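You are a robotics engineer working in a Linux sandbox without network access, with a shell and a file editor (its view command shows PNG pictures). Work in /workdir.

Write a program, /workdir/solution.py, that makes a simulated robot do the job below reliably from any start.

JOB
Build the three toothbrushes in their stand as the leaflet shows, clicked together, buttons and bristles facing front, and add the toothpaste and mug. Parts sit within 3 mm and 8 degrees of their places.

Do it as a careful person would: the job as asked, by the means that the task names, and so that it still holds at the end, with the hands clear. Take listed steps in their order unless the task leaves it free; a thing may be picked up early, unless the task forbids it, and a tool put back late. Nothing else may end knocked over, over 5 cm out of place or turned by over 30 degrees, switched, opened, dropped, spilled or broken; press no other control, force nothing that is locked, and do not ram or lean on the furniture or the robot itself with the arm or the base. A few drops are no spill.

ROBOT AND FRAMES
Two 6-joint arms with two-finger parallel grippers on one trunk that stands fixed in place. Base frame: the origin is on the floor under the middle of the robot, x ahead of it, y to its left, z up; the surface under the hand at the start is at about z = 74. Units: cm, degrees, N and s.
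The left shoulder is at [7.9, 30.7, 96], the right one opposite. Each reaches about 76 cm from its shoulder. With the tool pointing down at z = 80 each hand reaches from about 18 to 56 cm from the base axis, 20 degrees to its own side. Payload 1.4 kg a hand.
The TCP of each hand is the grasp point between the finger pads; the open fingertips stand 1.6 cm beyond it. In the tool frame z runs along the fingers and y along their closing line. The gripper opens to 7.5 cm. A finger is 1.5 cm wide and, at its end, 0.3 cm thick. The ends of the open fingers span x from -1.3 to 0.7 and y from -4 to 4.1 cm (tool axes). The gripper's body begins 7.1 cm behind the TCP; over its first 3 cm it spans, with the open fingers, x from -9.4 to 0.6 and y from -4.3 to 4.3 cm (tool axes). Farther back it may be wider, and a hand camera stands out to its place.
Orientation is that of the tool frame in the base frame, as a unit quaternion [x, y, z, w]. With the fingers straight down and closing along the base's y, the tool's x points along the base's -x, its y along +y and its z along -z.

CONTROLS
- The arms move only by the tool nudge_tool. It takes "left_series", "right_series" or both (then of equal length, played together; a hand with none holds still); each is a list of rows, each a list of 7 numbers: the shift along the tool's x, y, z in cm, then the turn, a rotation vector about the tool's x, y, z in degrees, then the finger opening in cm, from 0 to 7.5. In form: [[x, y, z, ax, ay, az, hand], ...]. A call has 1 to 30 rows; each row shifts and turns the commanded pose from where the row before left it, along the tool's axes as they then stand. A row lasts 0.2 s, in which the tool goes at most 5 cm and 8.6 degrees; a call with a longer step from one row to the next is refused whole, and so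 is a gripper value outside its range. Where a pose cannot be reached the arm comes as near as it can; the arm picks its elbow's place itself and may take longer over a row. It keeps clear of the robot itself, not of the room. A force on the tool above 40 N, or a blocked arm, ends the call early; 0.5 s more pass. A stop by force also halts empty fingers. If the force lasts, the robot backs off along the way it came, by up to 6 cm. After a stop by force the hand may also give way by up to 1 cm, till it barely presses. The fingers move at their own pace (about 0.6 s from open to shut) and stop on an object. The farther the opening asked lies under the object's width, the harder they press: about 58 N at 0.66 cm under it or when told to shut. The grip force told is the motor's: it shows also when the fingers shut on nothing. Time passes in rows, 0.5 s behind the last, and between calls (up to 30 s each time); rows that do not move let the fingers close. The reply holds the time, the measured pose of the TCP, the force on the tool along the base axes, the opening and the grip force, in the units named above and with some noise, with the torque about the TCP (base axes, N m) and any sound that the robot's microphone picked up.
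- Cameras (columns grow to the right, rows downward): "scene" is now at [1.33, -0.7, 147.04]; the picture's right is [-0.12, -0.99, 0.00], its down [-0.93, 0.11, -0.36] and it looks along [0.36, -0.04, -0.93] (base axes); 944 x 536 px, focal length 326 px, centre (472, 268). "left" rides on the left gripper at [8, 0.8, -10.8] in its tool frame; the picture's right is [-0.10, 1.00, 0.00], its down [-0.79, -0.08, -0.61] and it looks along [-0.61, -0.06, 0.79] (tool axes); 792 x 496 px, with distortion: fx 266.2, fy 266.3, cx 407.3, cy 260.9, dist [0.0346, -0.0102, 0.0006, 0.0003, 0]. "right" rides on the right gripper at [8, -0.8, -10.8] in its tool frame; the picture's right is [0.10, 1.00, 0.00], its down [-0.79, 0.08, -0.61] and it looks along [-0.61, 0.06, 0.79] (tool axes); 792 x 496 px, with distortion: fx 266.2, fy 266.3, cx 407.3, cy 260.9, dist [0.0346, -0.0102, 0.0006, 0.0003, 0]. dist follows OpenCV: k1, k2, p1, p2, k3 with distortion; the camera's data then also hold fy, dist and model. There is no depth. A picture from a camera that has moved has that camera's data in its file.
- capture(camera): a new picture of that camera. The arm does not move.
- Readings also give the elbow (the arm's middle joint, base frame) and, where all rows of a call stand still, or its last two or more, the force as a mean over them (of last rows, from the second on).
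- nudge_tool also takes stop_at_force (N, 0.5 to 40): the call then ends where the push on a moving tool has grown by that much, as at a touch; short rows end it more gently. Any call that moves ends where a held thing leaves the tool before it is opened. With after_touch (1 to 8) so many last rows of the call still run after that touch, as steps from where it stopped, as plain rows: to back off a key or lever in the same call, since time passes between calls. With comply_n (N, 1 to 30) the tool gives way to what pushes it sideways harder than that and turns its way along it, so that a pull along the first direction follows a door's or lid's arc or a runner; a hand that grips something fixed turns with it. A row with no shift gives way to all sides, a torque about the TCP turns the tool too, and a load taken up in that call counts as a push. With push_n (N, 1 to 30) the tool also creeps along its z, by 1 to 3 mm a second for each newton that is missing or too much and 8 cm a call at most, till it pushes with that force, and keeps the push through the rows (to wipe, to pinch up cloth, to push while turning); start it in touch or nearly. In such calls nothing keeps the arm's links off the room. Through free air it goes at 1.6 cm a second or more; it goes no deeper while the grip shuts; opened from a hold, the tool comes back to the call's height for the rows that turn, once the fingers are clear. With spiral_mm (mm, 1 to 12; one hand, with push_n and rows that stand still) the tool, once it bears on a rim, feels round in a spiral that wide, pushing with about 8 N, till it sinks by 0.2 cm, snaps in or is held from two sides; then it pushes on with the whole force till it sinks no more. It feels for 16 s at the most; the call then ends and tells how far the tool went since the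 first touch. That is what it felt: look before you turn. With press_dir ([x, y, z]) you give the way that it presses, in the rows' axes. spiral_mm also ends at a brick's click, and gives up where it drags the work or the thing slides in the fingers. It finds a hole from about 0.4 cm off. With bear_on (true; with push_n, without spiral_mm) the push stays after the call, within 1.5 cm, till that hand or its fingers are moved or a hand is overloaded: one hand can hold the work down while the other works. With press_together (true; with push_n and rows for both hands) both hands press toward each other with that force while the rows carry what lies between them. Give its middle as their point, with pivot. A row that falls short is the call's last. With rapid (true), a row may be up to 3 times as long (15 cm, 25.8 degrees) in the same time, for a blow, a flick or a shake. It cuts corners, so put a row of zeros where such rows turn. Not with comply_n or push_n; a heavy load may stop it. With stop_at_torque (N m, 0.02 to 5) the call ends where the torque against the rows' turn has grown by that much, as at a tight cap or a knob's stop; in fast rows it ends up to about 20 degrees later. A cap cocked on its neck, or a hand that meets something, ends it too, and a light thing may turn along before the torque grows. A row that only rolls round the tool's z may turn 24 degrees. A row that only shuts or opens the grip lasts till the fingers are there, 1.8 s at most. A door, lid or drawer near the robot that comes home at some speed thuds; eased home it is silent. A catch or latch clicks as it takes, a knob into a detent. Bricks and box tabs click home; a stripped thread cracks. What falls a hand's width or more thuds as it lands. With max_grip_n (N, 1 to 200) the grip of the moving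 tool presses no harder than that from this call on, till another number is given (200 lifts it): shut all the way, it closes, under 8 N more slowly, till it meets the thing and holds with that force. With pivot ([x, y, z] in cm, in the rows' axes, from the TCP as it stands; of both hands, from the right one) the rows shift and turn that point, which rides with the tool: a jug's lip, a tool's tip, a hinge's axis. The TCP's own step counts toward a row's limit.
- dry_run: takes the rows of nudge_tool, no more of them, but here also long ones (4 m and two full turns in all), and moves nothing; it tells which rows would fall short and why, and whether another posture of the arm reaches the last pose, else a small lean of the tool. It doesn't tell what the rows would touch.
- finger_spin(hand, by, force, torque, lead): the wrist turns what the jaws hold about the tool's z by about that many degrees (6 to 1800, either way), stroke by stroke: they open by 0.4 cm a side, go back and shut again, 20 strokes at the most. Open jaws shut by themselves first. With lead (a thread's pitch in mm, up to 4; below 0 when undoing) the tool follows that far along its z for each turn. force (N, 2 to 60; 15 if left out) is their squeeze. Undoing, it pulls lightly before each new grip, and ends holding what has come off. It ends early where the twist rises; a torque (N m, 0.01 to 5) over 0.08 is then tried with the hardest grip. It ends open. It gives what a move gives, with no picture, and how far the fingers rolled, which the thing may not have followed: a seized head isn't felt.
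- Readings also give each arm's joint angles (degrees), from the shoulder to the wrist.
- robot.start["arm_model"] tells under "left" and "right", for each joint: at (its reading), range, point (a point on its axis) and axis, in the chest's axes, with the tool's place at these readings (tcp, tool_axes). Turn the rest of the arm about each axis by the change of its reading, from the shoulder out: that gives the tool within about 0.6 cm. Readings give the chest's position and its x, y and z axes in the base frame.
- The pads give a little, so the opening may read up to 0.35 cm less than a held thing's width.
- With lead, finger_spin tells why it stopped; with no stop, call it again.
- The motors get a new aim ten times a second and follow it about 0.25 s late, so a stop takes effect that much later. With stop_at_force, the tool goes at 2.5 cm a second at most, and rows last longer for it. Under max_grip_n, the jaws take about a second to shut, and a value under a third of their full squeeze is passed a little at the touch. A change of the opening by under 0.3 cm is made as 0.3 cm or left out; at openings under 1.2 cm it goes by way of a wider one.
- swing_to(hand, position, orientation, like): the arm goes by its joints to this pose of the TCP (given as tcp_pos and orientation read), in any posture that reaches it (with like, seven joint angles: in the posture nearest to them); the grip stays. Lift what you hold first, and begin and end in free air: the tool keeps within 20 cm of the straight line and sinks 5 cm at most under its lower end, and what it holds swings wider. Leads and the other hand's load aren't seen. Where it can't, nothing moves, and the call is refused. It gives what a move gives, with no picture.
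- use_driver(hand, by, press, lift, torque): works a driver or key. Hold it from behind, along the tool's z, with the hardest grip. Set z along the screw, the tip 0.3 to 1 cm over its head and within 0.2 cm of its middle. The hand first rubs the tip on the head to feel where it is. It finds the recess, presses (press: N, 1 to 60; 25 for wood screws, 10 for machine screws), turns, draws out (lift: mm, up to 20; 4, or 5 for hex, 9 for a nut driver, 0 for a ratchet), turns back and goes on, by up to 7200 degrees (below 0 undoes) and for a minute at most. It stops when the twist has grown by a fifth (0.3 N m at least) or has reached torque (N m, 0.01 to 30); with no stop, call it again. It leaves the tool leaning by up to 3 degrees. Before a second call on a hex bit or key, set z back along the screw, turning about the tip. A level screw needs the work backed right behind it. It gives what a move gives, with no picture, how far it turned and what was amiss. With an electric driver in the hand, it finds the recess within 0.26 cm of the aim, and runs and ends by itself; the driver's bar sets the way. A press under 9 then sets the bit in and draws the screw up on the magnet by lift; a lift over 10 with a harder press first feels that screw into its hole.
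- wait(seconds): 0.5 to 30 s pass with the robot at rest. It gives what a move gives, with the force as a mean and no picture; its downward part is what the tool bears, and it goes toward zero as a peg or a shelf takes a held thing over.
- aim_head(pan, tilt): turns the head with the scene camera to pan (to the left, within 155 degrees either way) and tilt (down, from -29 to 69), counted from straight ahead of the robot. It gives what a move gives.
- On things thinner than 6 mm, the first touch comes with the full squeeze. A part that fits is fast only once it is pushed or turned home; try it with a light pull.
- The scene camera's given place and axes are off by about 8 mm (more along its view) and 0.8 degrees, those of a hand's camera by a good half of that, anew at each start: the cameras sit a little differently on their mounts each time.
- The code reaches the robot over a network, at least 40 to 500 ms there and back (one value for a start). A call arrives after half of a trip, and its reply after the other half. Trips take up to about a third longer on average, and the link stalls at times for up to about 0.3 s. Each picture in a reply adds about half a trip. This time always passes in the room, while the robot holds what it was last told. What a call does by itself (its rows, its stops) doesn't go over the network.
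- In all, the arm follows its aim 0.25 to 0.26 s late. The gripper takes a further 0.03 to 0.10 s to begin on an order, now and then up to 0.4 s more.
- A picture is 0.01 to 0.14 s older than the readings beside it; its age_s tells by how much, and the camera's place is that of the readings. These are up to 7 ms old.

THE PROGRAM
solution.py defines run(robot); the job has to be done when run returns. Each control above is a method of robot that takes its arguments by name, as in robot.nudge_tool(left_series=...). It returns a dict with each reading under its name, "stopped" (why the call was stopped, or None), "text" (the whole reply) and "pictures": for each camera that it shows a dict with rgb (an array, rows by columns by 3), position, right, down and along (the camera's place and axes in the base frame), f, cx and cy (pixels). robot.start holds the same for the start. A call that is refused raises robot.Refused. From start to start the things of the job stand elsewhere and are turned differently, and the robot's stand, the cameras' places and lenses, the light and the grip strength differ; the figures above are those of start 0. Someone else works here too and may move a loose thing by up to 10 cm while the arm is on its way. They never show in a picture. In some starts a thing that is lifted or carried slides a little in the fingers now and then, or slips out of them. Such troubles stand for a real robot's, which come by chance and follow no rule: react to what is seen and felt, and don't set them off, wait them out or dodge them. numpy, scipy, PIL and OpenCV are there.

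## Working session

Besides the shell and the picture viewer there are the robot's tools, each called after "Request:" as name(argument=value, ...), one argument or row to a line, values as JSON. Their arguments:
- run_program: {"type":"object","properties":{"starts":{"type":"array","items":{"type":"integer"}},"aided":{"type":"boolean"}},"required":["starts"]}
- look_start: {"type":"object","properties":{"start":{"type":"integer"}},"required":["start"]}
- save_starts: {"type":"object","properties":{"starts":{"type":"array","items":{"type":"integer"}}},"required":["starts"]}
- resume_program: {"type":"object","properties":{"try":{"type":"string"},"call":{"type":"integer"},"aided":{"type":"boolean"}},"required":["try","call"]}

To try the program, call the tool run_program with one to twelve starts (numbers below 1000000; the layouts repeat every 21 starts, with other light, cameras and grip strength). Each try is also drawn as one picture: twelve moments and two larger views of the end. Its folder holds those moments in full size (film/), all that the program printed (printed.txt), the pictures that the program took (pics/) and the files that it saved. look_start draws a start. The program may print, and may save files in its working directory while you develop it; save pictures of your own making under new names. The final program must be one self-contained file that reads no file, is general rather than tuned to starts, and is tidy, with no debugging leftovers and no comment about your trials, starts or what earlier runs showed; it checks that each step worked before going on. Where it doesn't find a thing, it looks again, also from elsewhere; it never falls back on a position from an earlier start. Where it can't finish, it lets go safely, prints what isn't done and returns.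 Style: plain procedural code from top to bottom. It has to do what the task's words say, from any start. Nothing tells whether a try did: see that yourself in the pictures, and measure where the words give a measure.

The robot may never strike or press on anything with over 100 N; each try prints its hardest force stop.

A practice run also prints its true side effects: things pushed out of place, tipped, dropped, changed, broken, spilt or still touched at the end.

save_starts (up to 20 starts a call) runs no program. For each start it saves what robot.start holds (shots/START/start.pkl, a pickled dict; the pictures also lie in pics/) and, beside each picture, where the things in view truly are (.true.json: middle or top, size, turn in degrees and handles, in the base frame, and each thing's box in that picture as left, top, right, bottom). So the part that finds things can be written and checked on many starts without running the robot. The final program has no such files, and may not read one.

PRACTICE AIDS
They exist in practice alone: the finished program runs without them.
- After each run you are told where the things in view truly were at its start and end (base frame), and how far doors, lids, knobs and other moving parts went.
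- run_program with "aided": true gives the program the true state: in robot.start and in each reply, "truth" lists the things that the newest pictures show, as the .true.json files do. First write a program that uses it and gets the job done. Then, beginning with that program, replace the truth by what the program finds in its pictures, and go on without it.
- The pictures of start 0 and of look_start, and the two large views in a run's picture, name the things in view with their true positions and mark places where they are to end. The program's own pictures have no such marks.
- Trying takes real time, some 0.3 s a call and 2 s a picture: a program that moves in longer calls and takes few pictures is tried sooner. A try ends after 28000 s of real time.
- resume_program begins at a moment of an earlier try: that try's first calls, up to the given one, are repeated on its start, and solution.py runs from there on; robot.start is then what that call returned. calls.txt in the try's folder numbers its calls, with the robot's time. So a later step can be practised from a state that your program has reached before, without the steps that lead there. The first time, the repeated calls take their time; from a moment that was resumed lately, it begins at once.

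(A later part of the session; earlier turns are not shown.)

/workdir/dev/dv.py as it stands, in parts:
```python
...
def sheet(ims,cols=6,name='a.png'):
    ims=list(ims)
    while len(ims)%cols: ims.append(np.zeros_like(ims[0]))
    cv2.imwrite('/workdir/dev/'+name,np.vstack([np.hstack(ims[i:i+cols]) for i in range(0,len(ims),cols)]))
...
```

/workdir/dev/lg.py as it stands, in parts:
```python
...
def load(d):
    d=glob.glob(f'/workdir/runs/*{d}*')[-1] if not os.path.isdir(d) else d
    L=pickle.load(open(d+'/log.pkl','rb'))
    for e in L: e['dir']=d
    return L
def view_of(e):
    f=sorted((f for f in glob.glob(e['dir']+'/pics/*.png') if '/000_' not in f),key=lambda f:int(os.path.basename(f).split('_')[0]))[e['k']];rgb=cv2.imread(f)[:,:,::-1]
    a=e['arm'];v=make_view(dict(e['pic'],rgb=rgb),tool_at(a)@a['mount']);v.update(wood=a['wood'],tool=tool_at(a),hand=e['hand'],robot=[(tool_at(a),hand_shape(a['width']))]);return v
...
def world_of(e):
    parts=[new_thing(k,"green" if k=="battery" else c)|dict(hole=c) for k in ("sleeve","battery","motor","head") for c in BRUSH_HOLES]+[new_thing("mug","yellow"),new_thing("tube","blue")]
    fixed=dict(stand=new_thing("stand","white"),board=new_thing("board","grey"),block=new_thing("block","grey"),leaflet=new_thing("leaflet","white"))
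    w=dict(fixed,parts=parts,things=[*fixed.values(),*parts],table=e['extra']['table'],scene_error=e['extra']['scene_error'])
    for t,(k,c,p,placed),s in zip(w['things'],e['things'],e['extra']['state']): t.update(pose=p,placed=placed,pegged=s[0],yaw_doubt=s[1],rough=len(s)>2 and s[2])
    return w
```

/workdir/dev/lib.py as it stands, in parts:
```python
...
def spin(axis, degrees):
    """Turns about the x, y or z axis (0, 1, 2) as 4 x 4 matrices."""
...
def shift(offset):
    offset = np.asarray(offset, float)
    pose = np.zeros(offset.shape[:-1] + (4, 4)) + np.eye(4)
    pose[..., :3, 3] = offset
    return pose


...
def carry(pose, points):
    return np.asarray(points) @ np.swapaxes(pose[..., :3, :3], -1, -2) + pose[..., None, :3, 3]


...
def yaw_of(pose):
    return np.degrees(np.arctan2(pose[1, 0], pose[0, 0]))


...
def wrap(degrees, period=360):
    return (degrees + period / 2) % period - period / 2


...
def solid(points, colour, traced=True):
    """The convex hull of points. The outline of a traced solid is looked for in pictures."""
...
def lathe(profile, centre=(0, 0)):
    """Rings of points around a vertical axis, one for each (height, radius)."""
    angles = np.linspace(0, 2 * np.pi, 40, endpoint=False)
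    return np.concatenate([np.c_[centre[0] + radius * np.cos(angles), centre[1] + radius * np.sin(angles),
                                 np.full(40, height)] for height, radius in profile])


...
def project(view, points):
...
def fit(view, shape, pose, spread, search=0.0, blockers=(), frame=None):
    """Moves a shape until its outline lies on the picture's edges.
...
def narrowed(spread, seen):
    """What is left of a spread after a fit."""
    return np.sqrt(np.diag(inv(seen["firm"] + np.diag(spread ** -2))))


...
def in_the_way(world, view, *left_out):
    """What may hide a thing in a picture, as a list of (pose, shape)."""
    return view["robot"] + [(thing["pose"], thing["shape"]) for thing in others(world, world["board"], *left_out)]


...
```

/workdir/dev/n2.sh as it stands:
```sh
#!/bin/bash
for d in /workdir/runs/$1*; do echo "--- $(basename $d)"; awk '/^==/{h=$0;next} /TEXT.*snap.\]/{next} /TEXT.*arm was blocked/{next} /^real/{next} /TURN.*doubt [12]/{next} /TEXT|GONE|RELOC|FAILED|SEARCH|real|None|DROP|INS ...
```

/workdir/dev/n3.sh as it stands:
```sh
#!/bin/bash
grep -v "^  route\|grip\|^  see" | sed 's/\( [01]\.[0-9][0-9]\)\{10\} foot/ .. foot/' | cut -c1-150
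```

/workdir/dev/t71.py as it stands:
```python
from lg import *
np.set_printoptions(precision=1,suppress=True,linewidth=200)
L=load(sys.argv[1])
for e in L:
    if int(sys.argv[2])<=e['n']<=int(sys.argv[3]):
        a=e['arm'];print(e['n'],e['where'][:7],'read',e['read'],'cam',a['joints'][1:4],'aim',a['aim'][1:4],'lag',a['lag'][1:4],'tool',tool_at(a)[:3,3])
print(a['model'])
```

Request:
run_program(
  starts=[90,97,100,104,96,98,99,102],
  aided=true,
)

```text
start 90: the program ran to its end; ended at 1084 s after 456 calls; force stops 3, the hardest at 40 N; side effects: none; picture: runs/036_start90/film.png
truly, at the start (base frame, cm): toothbrush stand middle [62.1, -9.8, 75.4], turned 61.0 degrees; battery sleeve middle [55.7, 11.0, 76.4], turned -35.0 degrees; toothbrush battery middle [47.0, 9.7, 76.5], turned -86.0 degrees; battery sleeve middle [57.5, 18.3, 76.4], turned 62.0 degrees; toothbrush battery middle [37.3, 21.1, 76.5], turned 78.0 degrees; battery sleeve middle [49.2, 25.9, 76.4], turned -33.0 degrees; toothbrush battery middle [45.3, -5.9, 76.5], turned 178.0 degrees; toothpaste tube middle [61.3, 33.9, 80.3], turned -32.0 degrees; tooth mug middle [65.8, 15.8, 78.2], turned -50.0 degrees; motor unit middle [50.7, -38.9, 80.0], turned -56.0 degrees; brush head middle [48.4, -48.4, 78.5], turned -56.0 degrees; motor unit middle [54.4, -44.3, 80.0], turned -56.0 degrees; brush head middle [41.1, -37.6, 78.5], turned -56.0 degrees; motor unit middle [47.1, -33.6, 80.0], turned -56.0 degrees; brush head middle [44.8, -43.0, 78.5], turned -56.0 degrees; peg board middle [47.8, -40.9, 75.3], turned -56.0 degrees
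truly, at the end (base frame, cm): toothbrush stand middle [62.1, -9.8, 75.4], turned 61.0 degrees; battery sleeve middle [55.2, -21.4, 77.2], turned -75.0 degrees; battery sleeve middle [58.3, -15.9, 77.2], turned 15.0 degrees; battery sleeve middle [61.4, -10.4, 77.2], turned -75.0 degrees; toothpaste tube middle [64.4, -5.0, 81.1], turned -120.0 degrees; tooth mug middle [68.2, 1.0, 79.0], turned -61.0 degrees; motor unit middle [55.2, -21.4, 84.0], turned 61.0 degrees; brush head middle [55.4, -21.5, 91.1], turned 60.0 degrees; motor unit middle [58.3, -15.9, 84.0], turned 59.0 degrees; brush head middle [58.5, -16.0, 91.1], turned 59.0 degrees; motor unit middle [61.4, -10.4, 84.0], turned 61.0 degrees; brush head middle [61.6, -10.5, 91.1], turned 61.0 degrees; peg board middle [47.5, -40.8, 75.3], turned -56.0 degrees
All parts are in place.

start 97: the program ran to its end; ended at 1274 s after 482 calls; force stops 0; side effects: none; picture: runs/036_start97/film.png
truly, at the start (base frame, cm): toothbrush stand middle [39.5, -0.4, 75.4], turned 180.0 degrees; battery sleeve middle [42.7, 51.6, 76.4], turned 164.0 degrees; toothbrush battery middle [30.0, 34.8, 76.5], turned -133.0 degrees; battery sleeve middle [65.2, 28.6, 76.4], turned -75.0 degrees; toothbrush battery middle [21.7, 6.8, 76.5], turned 47.0 degrees; battery sleeve middle [47.9, 44.6, 76.4], turned -8.0 degrees; toothbrush battery middle [34.6, 42.0, 76.5], turned -81.0 degrees; toothpaste tube middle [41.0, 20.1, 80.3], turned -12.0 degrees; tooth mug middle [47.8, 37.3, 78.2], turned 75.0 degrees; motor unit middle [50.4, -24.6, 80.0], turned -105.0 degrees; brush head middle [41.8, -29.0, 78.5], turned -105.0 degrees; motor unit middle [48.8, -30.9, 80.0], turned -105.0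 degrees; brush head middle [45.2, -16.5, 78.5], turned -105.0 degrees; motor unit middle [52.1, -18.3, 80.0], turned -105.0 degrees; brush head middle [43.5, -22.8, 78.5], turned -105.0 degrees; cell block middle [26.0, 22.0, 74.9], turned -90.0 degrees
truly, at the end (base frame, cm): toothbrush stand middle [39.5, -0.3, 75.4], turned 180.0 degrees; battery sleeve middle [53.0, -0.8, 77.2], turned 104.0 degrees; battery sleeve middle [46.8, -0.8, 77.2], turned -106.0 degrees; battery sleeve middle [40.5, -0.7, 77.2], turned -104.0 degrees; toothpaste tube middle [34.1, -0.6, 81.1], turned -1.0 degrees; tooth mug middle [27.0, -0.2, 79.0], turned 44.0 degrees; motor unit middle [53.0, -0.8, 84.0], turned 177.0 degrees; brush head middle [53.0, -0.6, 91.1], turned 178.0 degrees; motor unit middle [46.8, -0.8, 84.0], turned 180.0 degrees; brush head middle [46.8, -0.6, 91.1], turned 179.0 degrees; motor unit middle [40.5, -0.7, 84.0], turned 179.0 degrees; brush head middle [40.5, -0.5, 91.1], turned 180.0 degrees; cell block middle [26.0, 22.0, 74.9], turned -90.0 degrees
All parts are in place.

start 100: the program ran to its end; ended at 1162 s after 459 calls; force stops 0; side effects: none; picture: runs/036_start100/film.png
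truly, at the start (base frame, cm): toothbrush stand middle [40.4, 6.8, 75.4], turned -87.0 degrees; battery sleeve middle [20.9, 21.4, 76.4], turned 87.0 degrees; toothbrush battery middle [30.8, -3.7, 76.5], turned 136.0 degrees; battery sleeve middle [27.1, 5.5, 76.4], turned 61.0 degrees; toothbrush battery middle [55.4, 11.2, 76.5], turned -107.0 degrees; battery sleeve middle [31.8, 42.6, 76.4], turned -32.0 degrees; toothbrush battery middle [37.5, 36.3, 76.5], turned -129.0 degrees; tooth mug middle [52.3, 22.8, 78.2], turned -131.0 degrees; motor unit middle [50.5, -23.9, 80.0], turned -108.0 degrees; brush head middle [41.6, -27.8, 78.5], turned -108.0 degrees; motor unit middle [48.4, -30.0, 80.0], turned -108.0 degrees; brush head middle [45.6, -15.4, 78.5], turned -108.0 degrees; motor unit middle [52.5, -17.7, 80.0], turned -108.0 degrees; brush head middle [43.6, -21.6, 78.5], turned -108.0 degrees; cell block middle [26.0, 22.0, 74.9], turned -90.0 degrees; leaflet middle [68.2, 10.1, 87.3], turned -92.0 degrees
truly, at the end (base frame, cm): toothbrush stand middle [40.4, 6.8, 75.4], turned -87.0 degrees; battery sleeve middle [40.0, 20.4, 77.2], turned 6.0 degrees; battery sleeve middle [40.4, 14.1, 77.2], turned 109.0 degrees; battery sleeve middle [40.7, 7.7, 77.2], turned -131.0 degrees; toothpaste tube middle [41.2, 1.4, 81.1], turned -86.0 degrees; tooth mug middle [41.3, -5.7, 79.0], turned -164.0 degrees; motor unit middle [40.0, 20.4, 84.0], turned -87.0 degrees; brush head middle [39.8, 20.4, 91.1], turned -87.0 degrees; motor unit middle [40.4, 14.1, 84.0], turned -87.0 degrees; brush head middle [40.2, 14.1, 91.1], turned -88.0 degrees; motor unit middle [40.7, 7.7, 84.0], turned -87.0 degrees; brush head middle [40.5, 7.7, 91.1], turned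 -87.0 degrees; cell block middle [26.0, 22.0, 74.9], turned -90.0 degrees
All parts are in place.

start 104: the program ran to its end; ended at 1109 s after 459 calls; force stops 0; side effects: none; picture: runs/036_start104/film.png
truly, at the start (base frame, cm): toothbrush stand middle [49.9, -6.4, 75.4], turned -94.0 degrees; battery sleeve middle [66.0, 10.4, 76.4], turned 70.0 degrees; toothbrush battery middle [30.0, 0.4, 76.5], turned -66.0 degrees; battery sleeve middle [75.7, 28.2, 76.4], turned -4.0 degrees; toothbrush battery middle [40.1, -13.7, 76.5], turned -87.0 degrees; battery sleeve middle [46.5, 36.6, 76.4], turned 22.0 degrees; toothbrush battery middle [31.2, -21.5, 76.5], turned 33.0 degrees; toothpaste tube middle [62.9, 4.6, 80.3], turned 2.0 degrees; tooth mug middle [52.3, 19.1, 78.2], turned -167.0 degrees; motor unit middle [53.1, -38.3, 80.0], turned -113.0 degrees; brush head middle [44.0, -41.4, 78.5], turned -113.0 degrees; motor unit middle [50.6, -44.3, 80.0], turned -113.0 degrees; brush head middle [49.1, -29.5, 78.5], turned -113.0 degrees; motor unit middle [55.7, -32.3, 80.0], turned -113.0 degrees; brush head middle [46.5, -35.5, 78.5], turned -113.0 degrees; peg board middle [49.9, -36.9, 75.3], turned -113.0 degrees
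truly, at the end (base frame, cm): toothbrush stand middle [49.9, -6.4, 75.4], turned -93.0 degrees; battery sleeve middle [51.1, 7.1, 77.2], turned 102.0 degrees; toothbrush battery middle [50.7, 0.8, 77.7], turned -53.0 degrees; battery sleeve middle [50.7, 0.8, 77.2], turned -48.0 degrees; toothbrush battery middle [51.1, 7.2, 77.7], turned -68.0 degrees; battery sleeve middle [50.4, -5.5, 77.2], turned -18.0 degrees; toothbrush battery middle [50.4, -5.4, 77.7], turned 65.0 degrees; toothpaste tube middle [50.0, -11.9, 81.1], turned 86.0 degrees; tooth mug middle [49.1, -18.9, 79.0], turned -161.0 degrees; motor unit middle [51.1, 7.1, 84.0], turned -96.0 degrees; brush head middle [50.9, 7.1, 91.1], turned -94.0 degrees; motor unit middle [50.7, 0.8, 84.0], turned -94.0 degrees; brush head middle [50.5, 0.8, 91.1], turned -95.0 degrees; motor unit middle [50.4, -5.5, 84.0], turned -95.0 degrees; brush head middle [50.2, -5.4, 91.1], turned -94.0 degrees; peg board middle [49.4, -36.7, 75.3], turned -114.0 degrees
All parts are in place.

start 96: the program ran to its end; ended at 1137 s after 474 calls; force stops 0; side effects: none; picture: runs/036_start96/film.png
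truly, at the start (base frame, cm): toothbrush stand middle [47.7, 8.9, 75.4], turned -97.0 degrees; battery sleeve middle [58.7, 43.7, 76.4], turned -39.0 degrees; toothbrush battery middle [41.6, 50.4, 76.5], turned 102.0 degrees; battery sleeve middle [44.8, 43.0, 76.4], turned -60.0 degrees; toothbrush battery middle [32.9, 5.6, 76.5], turned 139.0 degrees; battery sleeve middle [27.5, 38.4, 76.4], turned 113.0 degrees; toothbrush battery middle [34.6, 0.7, 76.5], turned -17.0 degrees; toothpaste tube middle [37.7, 33.9, 80.3], turned 32.0 degrees; tooth mug middle [46.1, 34.4, 78.2], turned -111.0 degrees; motor unit middle [50.2, -19.8, 80.0], turned -70.0 degrees; brush head middle [45.7, -28.4, 78.5], turned -70.0 degrees; motor unit middle [52.5, -25.9, 80.0], turned -70.0 degrees; brush head middle [41.2, -16.2, 78.5], turned -70.0 degrees; motor unit middle [47.9, -13.7, 80.0], turned -70.0 degrees; brush head middle [43.5, -22.3, 78.5], turned -70.0 degrees; cell block middle [31.0, 22.0, 74.9], turned -90.0 degrees
truly, at the end (base frame, cm): toothbrush stand middle [47.7, 8.9, 75.4], turned -97.0 degrees; battery sleeve middle [49.8, 22.2, 77.2], turned -52.0 degrees; battery sleeve middle [48.9, 15.9, 77.2], turned -81.0 degrees; battery sleeve middle [48.2, 9.6, 77.2], turned 37.0 degrees; toothpaste tube middle [47.5, 3.4, 81.1], turned 85.0 degrees; tooth mug middle [46.2, -3.6, 79.0], turned 167.0 degrees; motor unit middle [49.8, 22.2, 84.0], turned -96.0 degrees; brush head middle [49.6, 22.2, 91.1], turned -98.0 degrees; motor unit middle [48.9, 15.9, 84.0], turned -98.0 degrees; brush head middle [48.7, 15.9, 91.1], turned -98.0 degrees; motor unit middle [48.2, 9.6, 84.0], turned -98.0 degrees; brush head middle [48.0, 9.7, 91.1], turned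 -97.0 degrees; cell block middle [31.0, 22.0, 74.9], turned -90.0 degrees
All parts are in place.

start 98: the program ran to its end; ended at 829 s after 366 calls; force stops 0; side effects: none; picture: runs/036_start98/film.png
truly, at the start (base frame, cm): toothbrush stand middle [47.7, 11.2, 75.4], turned -65.0 degrees; battery sleeve middle [42.8, 43.3, 76.4], turned 23.0 degrees; toothbrush battery middle [31.7, 12.9, 76.5], turned -90.0 degrees; battery sleeve middle [67.0, 35.3, 76.4], turned 154.0 degrees; toothbrush battery middle [43.6, 38.9, 76.5], turned -19.0 degrees; battery sleeve middle [36.6, 44.3, 76.4], turned 41.0 degrees; toothbrush battery middle [26.7, -6.3, 76.5], turned 126.0 degrees; toothpaste tube middle [51.4, 49.6, 80.3], turned 166.0 degrees; tooth mug middle [52.9, 39.3, 78.2], turned 72.0 degrees; motor unit middle [56.3, -18.5, 80.0], turned -76.0 degrees; brush head middle [50.9, -26.5, 78.5], turned -76.0 degrees; motor unit middle [57.9, -24.8, 80.0], turned -76.0 degrees; brush head middle [47.8, -13.9, 78.5], turned -76.0 degrees; motor unit middle [54.8, -12.2, 80.0], turned -76.0 degrees; brush head middle [49.4, -20.2, 78.5], turned -76.0 degrees; cell block middle [31.0, 27.0, 74.9], turned -90.0 degrees
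truly, at the end (base frame, cm): toothbrush stand middle [47.7, 11.2, 75.4], turned -65.0 degrees; battery sleeve middle [42.4, 23.6, 77.2], turned -49.0 degrees; battery sleeve middle [45.0, 17.9, 77.2], turned 130.0 degrees; battery sleeve middle [47.7, 12.2, 77.2], turned -3.0 degrees; toothpaste tube middle [50.3, 6.4, 81.1], turned 117.0 degrees; tooth mug middle [53.0, -0.2, 79.0], turned 24.0 degrees; motor unit middle [42.4, 23.6, 84.0], turned -67.0 degrees; brush head middle [42.3, 23.5, 91.1], turned -66.0 degrees; motor unit middle [45.0, 17.9, 84.0], turned -68.0 degrees; brush head middle [44.8, 17.8, 91.1], turned -65.0 degrees; motor unit middle [47.7, 12.2, 84.0], turned -66.0 degrees; brush head middle [47.5, 12.1, 91.1], turned -66.0 degrees; cell block middle [31.0, 27.0, 74.9], turned -90.0 degrees
All parts are in place.

start 99: the program ran to its end; ended at 1232 s after 463 calls; force stops 0; side effects: none; picture: runs/036_start99/film.png
truly, at the start (base frame, cm): toothbrush stand middle [46.0, 10.0, 75.4], turned -90.0 degrees; battery sleeve middle [63.0, 56.5, 76.4], turned 64.0 degrees; toothbrush battery middle [37.2, 13.1, 76.5], turned 67.0 degrees; battery sleeve middle [47.9, 43.9, 76.4], turned 179.0 degrees; toothbrush battery middle [34.6, 8.2, 76.5], turned -13.0 degrees; battery sleeve middle [37.7, 49.5, 76.4], turned 9.0 degrees; toothbrush battery middle [37.0, 3.4, 76.5], turned 151.0 degrees; toothpaste tube middle [49.4, 35.2, 80.3], turned 153.0 degrees; tooth mug middle [54.4, 22.3, 78.2], turned -1.0 degrees; motor unit middle [51.3, -19.4, 80.0], turned -65.0 degrees; brush head middle [47.6, -28.3, 78.5], turned -65.0 degrees; motor unit middle [54.1, -25.2, 80.0], turned -65.0 degrees; brush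 head middle [42.0, -16.6, 78.5], turned -65.0 degrees; motor unit middle [48.5, -13.5, 80.0], turned -65.0 degrees; brush head middle [44.8, -22.5, 78.5], turned -65.0 degrees; cell block middle [31.0, 22.0, 74.9], turned -90.0 degrees
truly, at the end (base frame, cm): toothbrush stand middle [46.0, 10.0, 75.4], turned -90.0 degrees; battery sleeve middle [46.4, 23.4, 77.2], turned 125.0 degrees; battery sleeve middle [46.5, 17.3, 77.2], turned 136.0 degrees; battery sleeve middle [46.4, 10.8, 77.2], turned -47.0 degrees; toothpaste tube middle [46.5, 4.5, 81.1], turned 90.0 degrees; tooth mug middle [46.1, -2.6, 79.0], turned -24.0 degrees; motor unit middle [46.4, 23.4, 84.0], turned 20.0 degrees; brush head middle [46.5, 23.2, 91.1], turned 20.0 degrees; motor unit middle [46.5, 17.3, 84.0], turned -93.0 degrees; brush head middle [46.3, 17.3, 91.1], turned -91.0 degrees; motor unit middle [46.4, 10.8, 84.0], turned -92.0 degrees; brush head middle [46.2, 10.9, 91.1], turned -93.0 degrees; cell block middle [31.0, 22.0, 74.9], turned -90.0 degrees
All parts are in place.

start 102: the program ran to its end; ended at 881 s after 382 calls; force stops 0; side effects: none; picture: runs/036_start102/film.png
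truly, at the start (base frame, cm): toothbrush stand middle [42.6, -1.2, 75.4], turned -100.0 degrees; battery sleeve middle [39.9, 20.2, 76.4], turned 33.0 degrees; toothbrush battery middle [27.6, 32.6, 76.5], turned -130.0 degrees; battery sleeve middle [57.5, 21.4, 76.4], turned 29.0 degrees; toothbrush battery middle [57.5, 11.5, 76.5], turned -78.0 degrees; battery sleeve middle [67.9, 31.0, 76.4], turned -120.0 degrees; toothbrush battery middle [27.0, 1.4, 76.5], turned 3.0 degrees; toothpaste tube middle [56.2, -0.2, 80.3], turned -107.0 degrees; tooth mug middle [40.0, 27.1, 78.2], turned -89.0 degrees; motor unit middle [45.9, -30.0, 80.0], turned -53.0 degrees; brush head middle [44.0, -39.5, 78.5], turned -53.0 degrees; motor unit middle [49.8, -35.2, 80.0], turned -53.0 degrees; brush head middle [36.2, -29.1, 78.5], turned -53.0 degrees; motor unit middle [42.0, -24.8, 80.0], turned -53.0 degrees; brush head middle [40.1, -34.3, 78.5], turned -53.0 degrees; peg board middle [43.1, -32.1, 75.3], turned -53.0 degrees
truly, at the end (base frame, cm): toothbrush stand middle [42.6, -1.2, 75.4], turned -100.0 degrees; battery sleeve middle [45.3, 12.0, 77.2], turned 52.0 degrees; battery sleeve middle [44.3, 5.8, 77.2], turned 6.0 degrees; battery sleeve middle [43.2, -0.4, 77.2], turned -176.0 degrees; toothpaste tube middle [42.0, -6.6, 81.1], turned -101.0 degrees; tooth mug middle [40.3, -13.5, 79.0], turned -86.0 degrees; motor unit middle [45.3, 12.0, 84.0], turned -104.0 degrees; brush head middle [45.1, 12.0, 91.1], turned -100.0 degrees; motor unit middle [44.3, 5.8, 84.0], turned -99.0 degrees; brush head middle [44.1, 5.9, 91.1], turned -101.0 degrees; motor unit middle [43.2, -0.4, 84.0], turned -102.0 degrees; brush head middle [43.0, -0.3, 91.1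], turned -101.0 degrees; peg board middle [42.9, -32.1, 75.3], turned -53.0 degrees
All parts are in place.
```

```bash
cd /workdir/dev; ./n2.sh 036 150 30; grep -h "^  turn.*head" /workdir/runs/036*/notes.txt | cut -c1-110
```

```text
--- 036_start100
== sleeve.t left head -4 pitch 0 cost 2.9   call 35
  RELOCATE 37 sleeve.t True [20.64 21.49 76.4 ] tilt 0 to -41 |true [ 0.1  -0.13 -0.  ] z74.0 t0
  TAKE FAILED width 4.19
  STALL sleeve.t 1
  INSPECT 46 sleeve.t True [20.58 21.5  76.4 ] tilt 0 to 0 |true [ 0.16 -0.13  0.  ] z74.0 t0
== sleeve.t right head 136 pitch 54 cost 4.2   call 118
  GONE 142 motor.t
== head.t left head -45 pitch 20 cost 0.1   call 305
  turn 331 head.t None
== head.p left head -18 pitch 37 cost 1.1   call 332
  turn 358 head.p None
--- 036_start102
== head.t right head 36 pitch 58 cost 5.4   call 259
  turn 282 head.t None
== head.p right head 37 pitch 37 cost 2.2   call 283
  turn 305 head.p None
--- 036_start104
  INSPECT 39 mug.y True [52.7  17.88 78.25] tilt 0 to 0 |true [-0.28 -0.01 -0.05] z74.0 t0
== battery.p left head -44 pitch 30 cost 0.3   call 147
  EARLY tube.b
== motor.o right head 51 pitch 20 cost 0.5   call 243
  PUT ASIDE
  STALL motor.o 1
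== head.t right head -24 pitch 50 cost 4.2   call 333
  turn 357 head.t None
== head.p right head -24 pitch 37 cost 1.0   call 358
  ROUTE 367 3.5 top 20.6 gaps [0.06 0.06 1.7 ]
--- 036_start90
  INSPECT 39 mug.y True [66.97 16.79 78.25] tilt 0 to 0 |true [ 0.24 -0.17 -0.05] z74.0 t0
== sleeve.o left head -27 pitch 50 cost 3.1   call 89
   # 103 TEXT ['stopped in row 9 (left hand): the force on the tool passed its limit at 40 N (the readings are from after the stop); the commanded pos
   # 106 TEXT ['stopped in row 13 (left hand): the force on the tool passed its limit at 40 N (the readings are from after the stop); the commanded po
  STUCK ON SEAT
  PUT ASIDE
   # 112 TEXT ['stopped in row 10 (left hand): the force on the tool passed its limit at 40 N (the readings are from after the stop); the commanded po
  ROUTE 113 3.5 top 9.0 gaps [-0.86 -0.86  1.52]
  STALL sleeve.o 1
== head.t right head 34 pitch 20 cost 7.8  relay [ 44. -24.] tilt 0 call 282
  ROUTE 290 3.5 top 9.3 gaps [0.12 0.12 1.6 ]
== head.t right head -75 pitch 30 cost 1.1   call 298
  turn 322 head.t None
== head.p right head -75 pitch 44 cost 2.7   call 340
  turn 364 head.p None
== head.o left head -75 pitch 58 cost 4.0   call 382
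  turn 407 head.o None
--- 036_start96
  INSPECT 39 mug.y True [45.36 32.86 78.25] tilt 0 to 0 |true [ 0.1  -0.16 -0.05] z74.0 t0
== head.t left head -15 pitch 20 cost 0.1   call 300
  turn 327 head.t None
== head.p left head -30 pitch 20 cost 0.1   call 328
  turn 351 head.p None
  turn 353 head.p None
  turn 356 head.p None
  turn 358 head.p None
  turn 365 head.p None
  TURN 365 head.p doubt 4.5 |true [-0.27 -0.1   0.1 ] z87.3 t0 y-4
  TWIST CHECK calls 17
== head.o left head -15 pitch 20 cost 0.1   call 366
  turn 390 head.o None
  turn 393 head.o None
  turn 396 head.o None
  turn 398 head.o None
  turn 401 head.o None
  turn 406 head.o None
  TWIST CHECK calls 19
--- 036_start97
  INSPECT 40 mug.y True [47.78 37.24 78.25] tilt 0 to 0 |true [ 0.3  -0.09 -0.05] z74.0 t0
== head.t left head -60 pitch 54 cost 4.5   call 274
  turn 297 head.t None
== head.p left head -15 pitch 44 cost 2.1   call 298
  turn 323 head.p None
== head.o left head -15 pitch 58 cost 4.7   call 324
  PUT ASIDE
  STALL head.o 1
--- 036_start98
== head.t right head 15 pitch 58 cost 4.7   call 243
  turn 267 head.t None
== head.p right head 14 pitch 50 cost 2.5   call 268
  turn 293 head.p None
== head.o right head 14 pitch 44 cost 1.6   call 294
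  turn 316 head.o None
--- 036_start99
== head.o right head 25 pitch 44 cost 1.9   call 245
  turn 268 head.o None
== head.t left head -45 pitch 20 cost 0.0   call 285
  turn 313 head.t None
  turn 318 head.t None
  turn 320 head.t None
  turn 322 head.t None
   # 326 TEXT ['left hand out of reach, approached as far as the arm can: row 15 (row 15: joint 4 at its end (1 is at the shoulder); short by 0.4 cm a
  ROUTE 327 6 top 23.5 gaps [0.67 0.67 1.52]
   # 328 TEXT ['left hand out of reach, approached as far as the arm can: row 9 (row 9: joint 4 at its end (1 is at the shoulder); short by 0.3 cm and
  ROUTE 329 9 top 23.5 gaps [1.   1.   1.52]
  TWIST CHECK calls 30
== head.p left head -45 pitch 20 cost 0.0   call 358
  turn 386 head.p None
  turn 331 head.t None
  turn 358 head.p None
  turn 382 head.o off 0.2 doubt 3.4 |true [-0.25 -0.02  0.1 ] z87.3 t0 y-0
  turn 282 head.t None
  turn 305 head.p None
  turn 328 head.o off -0.3 doubt 3.0 |true [-0.15  0.08  0.1 ] z87.3 t0 y-1
  turn 357 head.t None
  turn 383 head.p off -1.7 doubt 3.3 |true [-0.18  0.03  0.1 ] z87.3 t0 y-0
  turn 406 head.o off -1.5 doubt 3.5 |true [-0.15  0.12  0.1 ] z87.3 t0 y1
  turn 322 head.t None
  turn 364 head.p None
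  turn 407 head.o None
  turn 327 head.t None
  turn 349 head.p off 176.7 doubt 4.2 |true [-0.27 -0.1   0.1 ] z87.3 t0 y-178
  turn 351 head.p None
  turn 353 head.p None
  turn 356 head.p None
  turn 358 head.p None
  turn 361 head.p off 2.6 doubt 4.5 |true [-0.27 -0.1   0.1 ] z87.3 t0 y-4
  turn 365 head.p None
  turn 388 head.o off 175.8 doubt 4.0 |true [-0.21 -0.04  0.1 ] z87.3 t0 y-176
  turn 390 head.o None
  turn 393 head.o None
  turn 396 head.o None
  turn 398 head.o None
  turn 401 head.o None
  turn 406 head.o None
  turn 297 head.t None
  turn 323 head.p None
  turn 429 head.o off -0.5 doubt 2.9 |true [0.1 0.2 0.1] z87.3 t0 y0
  turn 267 head.t None
  turn 293 head.p None
  turn 316 head.o None
  turn 268 head.o None
  turn 311 head.t off 177.6 doubt 4.4 |true [-0.2 -0.1  0.1] z87.3 t0 y-179
  turn 313 head.t None
  turn 315 head.t off -121.7 doubt 3.8 |true [-0.2 -0.1  0.1] z87.3 t0 y121
  turn 318 head.t None
  turn 320 head.t None
  turn 322 head.t None
  turn 324 head.t off -116.0 doubt 4.0 |true [-0.2 -0.1  0.1] z87.3 t0 y115
  turn 386 head.p None
```

```bash
cd /workdir/dev; cat lg.py; cat > t81.py <<'EOF'
from lg import *
ims=[]
for r,ns in (('036_start99',(268,311,315,318,324,386)),('036_start98',(267,293,316)),('036_start104',(357,383,406)),('036_start90',(322,364,407)),('036_start96',(327,349,361))):
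    L=load(r)
    for n in ns:
        e=[e for e in L if e['n']==n][0];v=view_of(e);k,c,P,_=e['things'][e['extra']['cur']]
        px=project(v,carry(P,[[0,0,6.2]]))[0].astype(int);im=np.pad(v['rgb'][:,:,::-1].astype(np.uint8),((60,60),(60,60),(0,0)))[px[1]+20:px[1]+100,px[0]+20:px[0]+100]
        im=cv2.resize(np.ascontiguousarray(im),None,fx=3,fy=3,interpolation=cv2.INTER_CUBIC);cv2.putText(im,f"{r[-3:]} {n} {c}",(3,13),0,.45,(255,255,0),1);ims.append(im)
sheet(ims,6)
EOF
python3 t81.py
```

```text
from dv import *
import os
def load(d):
    d=glob.glob(f'/workdir/runs/*{d}*')[-1] if not os.path.isdir(d) else d
    L=pickle.load(open(d+'/log.pkl','rb'))
    for e in L: e['dir']=d
    return L
def view_of(e):
    f=sorted((f for f in glob.glob(e['dir']+'/pics/*.png') if '/000_' not in f),key=lambda f:int(os.path.basename(f).split('_')[0]))[e['k']];rgb=cv2.imread(f)[:,:,::-1]
    a=e['arm'];v=make_view(dict(e['pic'],rgb=rgb),tool_at(a)@a['mount']);v.update(wood=a['wood'],tool=tool_at(a),hand=e['hand'],robot=[(tool_at(a),hand_shape(a['width']))]);return v
def show(es,cols=6,size=330,pick=lambda e:e['fits'],pad=15):
    sheet([draw(view_of(e),pick(e),pad,size,f"{e['n']} {e['where']} "+' '.join(f"{f['share']:.2f}" for f in pick(e))) for e in es],cols)
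def world_of(e):
    parts=[new_thing(k,"green" if k=="battery" else c)|dict(hole=c) for k in ("sleeve","battery","motor","head") for c in BRUSH_HOLES]+[new_thing("mug","yellow"),new_thing("tube","blue")]
    fixed=dict(stand=new_thing("stand","white"),board=new_thing("board","grey"),block=new_thing("block","grey"),leaflet=new_thing("leaflet","white"))
    w=dict(fixed,parts=parts,things=[*fixed.values(),*parts],table=e['extra']['table'],scene_error=e['extra']['scene_error'])
    for t,(k,c,p,placed),s in zip(w['things'],e['things'],e['extra']['state']): t.update(pose=p,placed=placed,pegged=s[0],yaw_doubt=s[1],rough=len(s)>2 and s[2])
    return w
```

View /workdir/dev/a.png

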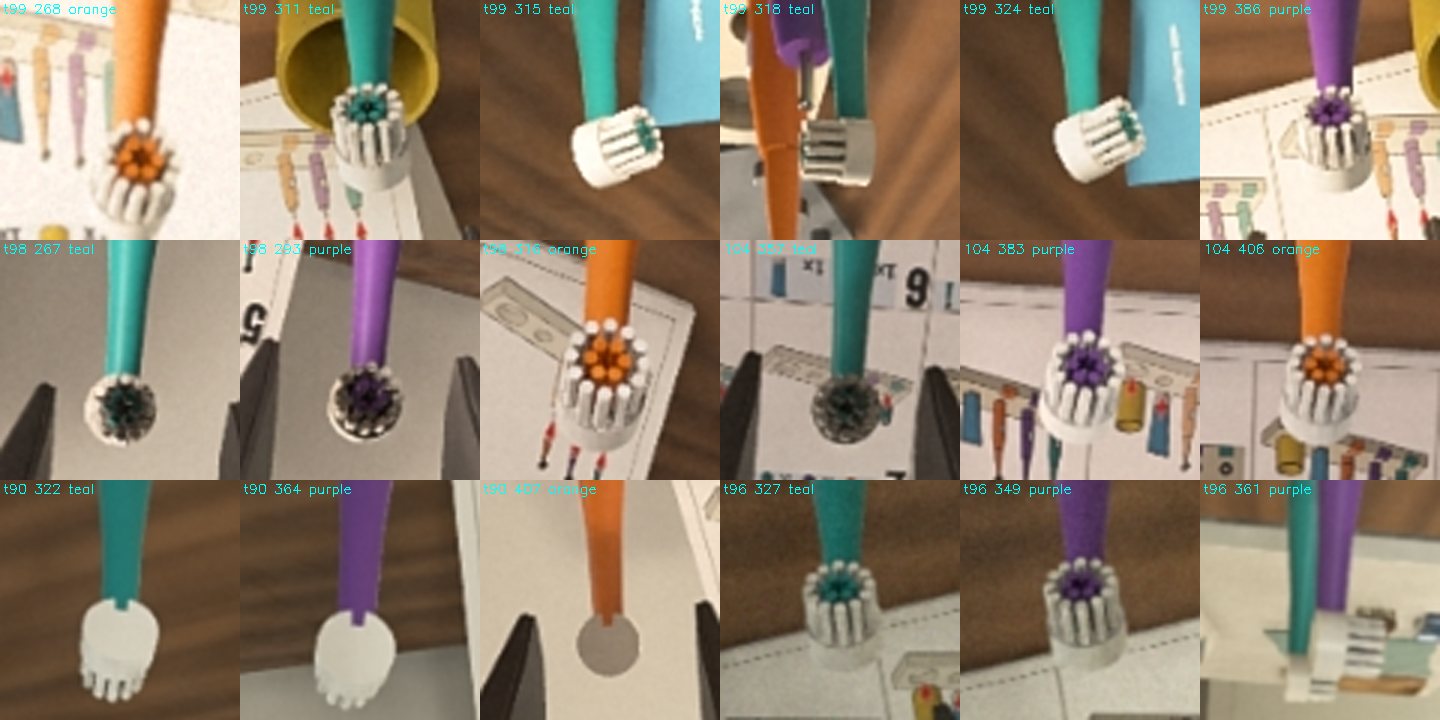

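```bash
cd /workdir/dev; cat > t82.py <<'EOF'
from lg import *
import glob
res=[];ims=[]
for d in sorted(glob.glob('/workdir/runs/036*')):
    L=load(d)
    for e in L:
        if e['where']!='face_front': continue
        v=view_of(e);w=world_of(e);t=w['things'][e['extra']['cur']];P=t['pose']
        tt=min([x for x in e['truth'] if x['name']=='brush head'],key=lambda x:norm(np.array(x['centre'][:2])-P[:2,3]))
        st=[x for E in L for x in (E['truth'] or []) if x['name']=='toothbrush stand'][-1]
        true=wrap(tt['yaw']-st['yaw'])
        bl=in_the_way(w,v,t);out=[]
        tuft=solid(carry(shift([0,0,6.8])@spin(0,90),lathe([(1.09,.34),(1.11,.34)])),t['colour'])
        for shape in (t['shape'],t['shape']+[tuft]):
            for y0 in (0,8):
                sp=np.array([.3,.3,.3,.5,.5,10]);s=fit(v,shape,P@spin(2,y0),sp,1.0,bl,P@shift([0,0,5]))
                s=fit(v,shape,s['pose'],sp,0,bl,s['pose']@shift([0,0,5]))
                out.append(f"{wrap(yaw_of(s['pose'])-yaw_of(P))-true:6.1f} sd{narrowed(sp,s)[5]:4.1f} sh{s['share']:.2f}")
        print(d[-3:],e['n'],f"{true:4.0f}",' |'.join(out))
EOF
python3 t82.py
```

```text
100 331    0    0.7 sd 1.1 sh0.82 |   0.7 sd 1.1 sh0.82 |   2.8 sd 1.1 sh0.84 |   3.0 sd 1.2 sh0.84
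100 358   -1    1.8 sd 1.3 sh0.83 |  21.9 sd 1.9 sh0.55 |   4.2 sd 1.1 sh0.77 |   4.0 sd 1.1 sh0.76
100 382    0   -0.0 sd 1.2 sh0.67 |  -0.0 sd 1.2 sh0.67 |  -0.4 sd 1.1 sh0.65 |  -0.3 sd 1.1 sh0.63
102 282    0    4.5 sd 2.4 sh0.65 |   5.7 sd 3.0 sh0.53 |   6.4 sd 1.3 sh0.53 |   7.1 sd 1.5 sh0.50
102 305   -1    5.7 sd 1.7 sh0.58 |  -5.9 sd 1.7 sh0.68 |  -5.4 sd 1.2 sh0.65 |  -5.8 sd 1.2 sh0.64
102 328   -1    1.0 sd 1.0 sh0.86 |   1.0 sd 1.0 sh0.86 |  -0.7 sd 1.1 sh0.83 |  -0.7 sd 1.1 sh0.83
104 357   -1    1.9 sd 1.6 sh0.95 |   1.9 sd 1.6 sh0.95 |   4.6 sd 1.2 sh0.62 |   5.1 sd 1.2 sh0.51
104 383   -2    0.2 sd 1.2 sh0.76 |   0.2 sd 1.2 sh0.76 |  -5.0 sd 1.1 sh0.69 |  -5.5 sd 1.1 sh0.68
104 406   -1    0.1 sd 1.1 sh0.89 |   0.1 sd 1.1 sh0.89 |  -0.6 sd 1.1 sh0.83 |  -1.4 sd 1.2 sh0.82
t90 322   -1    0.6 sd 1.0 sh0.92 |   0.6 sd 1.0 sh0.92 |   0.6 sd 1.0 sh0.92 |   0.6 sd 1.0 sh0.92
t90 364   -2    0.3 sd 1.1 sh0.93 |   0.3 sd 1.1 sh0.93 |   0.3 sd 1.1 sh0.93 |   0.3 sd 1.1 sh0.93
t90 407    0   -2.3 sd 3.5 sh0.96 |  -1.9 sd 3.6 sh0.93 |  -2.3 sd 3.5 sh0.96 |  -1.9 sd 3.6 sh0.93
t96 327   -1    1.0 sd 1.4 sh0.76 |   1.0 sd 1.4 sh0.76 |   2.0 sd 1.4 sh0.70 |   2.1 sd 1.4 sh0.70
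t96 349   -1    0.9 sd 1.1 sh0.87 |   0.9 sd 1.1 sh0.87 |   2.0 sd 1.1 sh0.86 |   2.0 sd 1.1 sh0.86
t96 388    0    0.5 sd 1.0 sh0.84 |   0.5 sd 1.0 sh0.85 |   1.0 sd 1.0 sh0.79 |   1.1 sd 1.0 sh0.78
t97 297   -2   12.1 sd 2.2 sh0.66 |   7.0 sd 2.2 sh0.68 |   0.3 sd 1.1 sh0.51 |   2.0 sd 1.1 sh0.47
t97 323   -1    1.3 sd 0.8 sh0.93 |   1.3 sd 0.8 sh0.93 |   1.3 sd 0.9 sh0.83 |   1.3 sd 0.8 sh0.83
t97 429    0   -0.1 sd 0.9 sh0.90 |  -0.1 sd 0.9 sh0.91 |   0.1 sd 0.8 sh0.87 |   0.0 sd 0.9 sh0.88
t98 267   -1    2.5 sd 4.6 sh0.88 |   3.0 sd 4.6 sh0.88 |  -1.2 sd 1.5 sh0.42 |   1.1 sd 1.4 sh0.36
t98 293    0   -1.2 sd 1.4 sh0.76 |  -0.5 sd 1.5 sh0.80 |  -5.3 sd 1.2 sh0.76 |   7.7 sd 1.2 sh0.78
t98 316   -1    0.2 sd 1.3 sh0.73 |  -0.4 sd 1.3 sh0.70 |   0.1 sd 1.0 sh0.73 |   0.5 sd 0.9 sh0.65
t99 268   -3   -1.4 sd 1.7 sh0.65 |  16.8 sd 1.7 sh0.41 |   4.6 sd 0.9 sh0.68 |   3.7 sd 0.9 sh0.43
t99 311   -1    2.3 sd 1.2 sh0.79 |   1.8 sd 1.2 sh0.77 |   2.5 sd 1.1 sh0.77 |   2.5 sd 1.1 sh0.77
t99 386   -1    0.2 sd 1.8 sh0.70 |  25.5 sd 1.9 sh0.60 |   6.1 sd 1.2 sh0.78 |   6.2 sd 1.2 sh0.80
```

```bash
cd /workdir/dev; awk '/^== sleeve.o left head -27/{p=1} /^== batt/{p=0} p' /workdir/runs/036_start90/notes.txt | ./n3.sh | head -40; python3 t71.py 036_start90 95 118;  awk '/^== motor.o/{p++} /^== head/{p=9} p==1' /workdir/runs/036_start104/notes.txt | ./n3.sh | head -50
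```

```text
== sleeve.o left head -27 pitch 50 cost 3.1   call 89
  load 96 w 2.28 0.93 foot [-0.03 -0.02  0.04] rot [-0.35  0.24  0.  ] |true [ 0.27 -0.05 -0.12] z76.8 t1
  load 99 w 2.28 0.81 .. foot [-0.29  0.01  0.02] rot [-0.22 -2.98  0.04] |true [-0.08 -0.15 -0.19] z79.2 t0
  seat 0.92 base [ 0.28 -0.03] foot [-0.1   0.41  2.45]
  load 101 w 2.28 0.98 foot [0.03 0.02 0.01] rot [ 0.51 -0.07 -0.01] |true [-0.96  0.54  0.31] z76.7 t3
  seat 0.86 base [ 1.11 -0.64] foot [0.04 1.26 0.07]
   # 103 TEXT ['stopped in row 9 (left hand): the force on the tool passed its limit at 40 N (the readings are from after the stop); the commanded pos
  SINK 103 1.5 aim [ 0.79  0.03 -0.48] from [-0.33  0.16  0.21] end [-0.91  0.3  -1.29] 
   # 104 TEXT ['stopped in row 8 (left hand): the arm was blocked; the commanded pose is now the measured one']
   # 106 TEXT ['stopped in row 13 (left hand): the force on the tool passed its limit at 40 N (the readings are from after the stop); the commanded po
   # 108 TEXT ['stopped in row 13 (left hand): the arm was blocked; the commanded pose is now the measured one']
  STUCK ON SEAT
  PUT ASIDE
   # 112 TEXT ['stopped in row 10 (left hand): the force on the tool passed its limit at 40 N (the readings are from after the stop); the commanded po
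  ROUTE 113 3.5 top 9.0 gaps [-0.86 -0.86  1.52]
  load 115 w 2.28 0.93 foot [ 0.02 -0.02  0.14] rot [-0.51  0.26  0.  ] |true [ 0.26 -0.25 -0.25] z75.7 t4
  SINK 117 short [ 0.19 -0.21  0.4 ]
  END False placed False
  STALL sleeve.o 1
== sleeve.o right head 45 pitch 37 cost 0.8   call 120
  load 129 w 2.28 1.00 foot [-0.02 -0.02  0.02] rot [-0.37  0.14  0.  ] |true [ 0.12 -0.32 -0.17] z76.3 t1
  load 132 w 2.28 0.99 foot [-0.06 -0.01 -0.03] rot [-0.09  0.19  0.  ] |true [-0.08 -0.05 -0.1 ] z78.7 t0
  seat 0.94 base [0.06 0.02] foot [0.01 0.24 1.92]
  load 134 w 2.28 1.00 foot [ 0.   -0.01  0.02] rot [-0.14 -0.04 -0.  ] |true [-0.1  -0.07 -0.12] z77.6 t0
  seat 0.94 base [0.07 0.03] foot [-0.05 -0.08  0.81]
  SINK 136 1.5 aim [-0.03  0.01 -0.2 ] from [ 0.14 -0.22  1.24] end [-0.05  0.06 -0.68] 
  SINK 137 1.5 aim [-0.02  0.01 -0.98] from [-0.05  0.06 -0.68] end [-0.02  0.14 -1.33] 
  SINK 138 0.5 aim [-0.02  0.05 -1.5 ] from [-0.02  0.14 -1.33] end [-0.01  0.04 -1.6 ] 
  home 141
  END True placed True
96 take read [  1.9  22.9 132.8 -25.1 -22.8 -13.9] cam [ 22.8 132.6 -24.8] aim [ 22.3 132.8 -25.1] lag [-0.4  0.1  0.1] tool [49.9 27.  80.9]
99 line_up read [-37.8  68.5  42.2  16.    6.   10.6] cam [68.8 41.1 16.7] aim [68.2 42.8 15.6] lag [-0.3  0.6 -0.5] tool [62.4 -9.5 83.4]
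101 line_up read [-37.8  81.   20.1  28.2   6.1  11.2] cam [84.5 13.8 32.1] aim [82.9 14.7 31.9] lag [ 1.9 -5.5  3.7] tool [62.7 -9.7 80.5]
115 set_dow read [-33.2  46.9  90.9  -8.1   1.4   7.4] cam [47.  90.5 -7.7] aim [46.7 90.8 -8.1] lag [-0.2 -0.1 -0. ] tool [56.  -0.  79.8]
[ 0.3  0.1  0.3  2.7  1.3 -5.6  2.3  0.1  0.3  0.2  0.4  0.   0.3 -0.1 -0.   0.5 -0.   0.1]
== motor.o right head 51 pitch 20 cost 0.5   call 243
  board 0.98 [-0.  0. -0.]
  load 254 w 2.35 0.92 foot [-0.33 -0.21 -0.32] rot [-2.55  1.04 -0.29] |true [-0.36 -0.   -0.84] z76.2 t2 y-2
  load 258 w 2.31 0.90 foot [ 0.01  0.06 -0.03] rot [ 0.74 -0.02  0.13] |true [-0.04  0.07 -0.63] z81.6 t4 y-2
  seat 1.00 0.84 base [0.13 0.12] foot [ 0.15 -0.06  2.68]
  load 260 w 2.31 0.92 foot [ 0.01  0.02 -0.04] rot [ 0.27 -0.1   0.13] |true [-0.04  0.04 -0.66] z80.0 t4 y-2
  seat 1.00 0.81 base [0.15 0.16] foot [-0.03 -0.06  1.07]
  SINK 262 1.5 aim [ 0.09 -0.08 -0.18] from [ 0.19 -0.19  1.21] end [ 0.27 -0.28  1.08] 
  SINK 264 1.5 aim [-0.08 -0.08 -0.18] from [-0.17 -0.07  1.04] end [ 0.06 -0.17  0.64] 
  SINK 266 1.5 aim [ 0.26 -0.08 -0.18] from [ 0.3  -0.05  1.18] end [ 0.43 -0.13  1.06] 
  SINK 268 1.5 aim [ 0.04  0.07 -0.18] from [-0.16  0.19  1.08] end [ 0.23 -0.12  0.62] 
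  SINK 270 1.5 aim [ 0.04 -0.24 -0.18] from [ 0.1  -0.33  1.5 ] end [ 0.03 -0.47  0.71] 
  load 272 w 2.31 0.91 foot [ 0.02  0.07 -0.01] rot [ 0.71  0.01 -0.2 ] |true [-0.04  0.02 -0.68] z81.3 t4 y-3
  seat 1.00 0.73 base [0.17 0.19] foot [0.23 0.32 2.28]
  load 274 w 2.31 0.90 foot [ 0.01  0.02 -0.03] rot [ 0.3  -0.12  0.27] |true [-0.07  0.06 -0.64] z80.2 t3 y-3
  seat 1.00 0.83 base [0.15 0.19] foot [ 0.02 -0.08  1.14]
  SINK 276 1.5 aim [ 0.14 -0.09 -0.16] from [0.15 0.03 1.48] end [ 0.22 -0.18  0.54] 
  SINK 278 1.5 aim [-0.2  -0.09 -0.16] from [-0.35 -0.14  1.  ] end [-0.15 -0.13 -0.  ] 
  SINK 280 1.5 aim [ 0.48 -0.09 -0.16] from [ 0.47 -0.07  1.42] end [ 0.51 -0.13  0.98] 
  SINK 282 1.5 aim [-0.08  0.08 -0.16] from [0.01 0.11 1.45] end [-0.21 -0.21 -0.04] 
  SINK 284 1.5 aim [-0.08 -0.26 -0.16] from [-0.05 -0.28  1.19] end [-0.28 -0.19 -0.05] 
  load 286 w 2.31 0.92 foot [ 0.01  0.   -0.03] rot [-0.   -0.05  0.05] |true [-0.08  0.03 -0.59] z81.1 t2 y-3
  seat 1.00 0.69 base [0.21 0.2 ] foot [ 0.75 -0.06  2.02]
  load 288 w 2.31 0.88 .. foot [ 0.02  0.01 -0.02] rot [ 0.09 -0.11  0.11] |true [-0.09  0.01 -0.56] z80.4 t3 y-2
  seat 1.00 0.82 base [0.18 0.11] foot [-0.13 -0.05  1.28]
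  SINK 290 1.5 aim [ 0.03 -0.13 -0.14] from [0.09 0.05 1.35] end [-0.13 -0.24 -0.06] 
  SINK 291 1.5 aim [ 0.03 -0.13 -0.36] from [-0.13 -0.24 -0.06] end [-0.   -0.11 -0.09] 
  SINK 293 1.5 aim [-0.4  -0.13 -0.14] from [-0.37 -0.25  1.21] end [-0.29 -0.11 -0.1 ] 
  SINK 294 1.5 aim [-0.4  -0.13 -0.4 ] from [-0.29 -0.11 -0.1 ] end [-0.29 -0.16 -0.11] 
  SINK 296 1.5 aim [ 0.23  0.06 -0.14] from [ 0.31 -0.09  1.62] end [0.23 0.04 0.55] 
  SINK 298 1.5 aim [ 0.23 -0.32 -0.14] from [ 0.24 -0.34  1.42] end [ 0.1  -0.41  0.5 ] 
  SINK 300 1.5 aim [-0.28 -0.13 -0.14] from [-0.3  -0.29  1.35] end [-0.27 -0.11 -0.14] 
  SINK 301 1.5 aim [-0.28 -0.13 -0.44] from [-0.27 -0.11 -0.14] end [-0.16 -0.16 -0.09] 
  PUT ASIDE
  load 305 w 2.31 0.96 foot [ 0.02 -0.01 -0.02] rot [ 0.04 -0.08 -0.01] |true [-0.12  0.17 -0.28] z75.8 t2 y-3
  SINK 307 short [ 0.2  -0.01  0.54]
  END False placed False
  STALL motor.o 1
```

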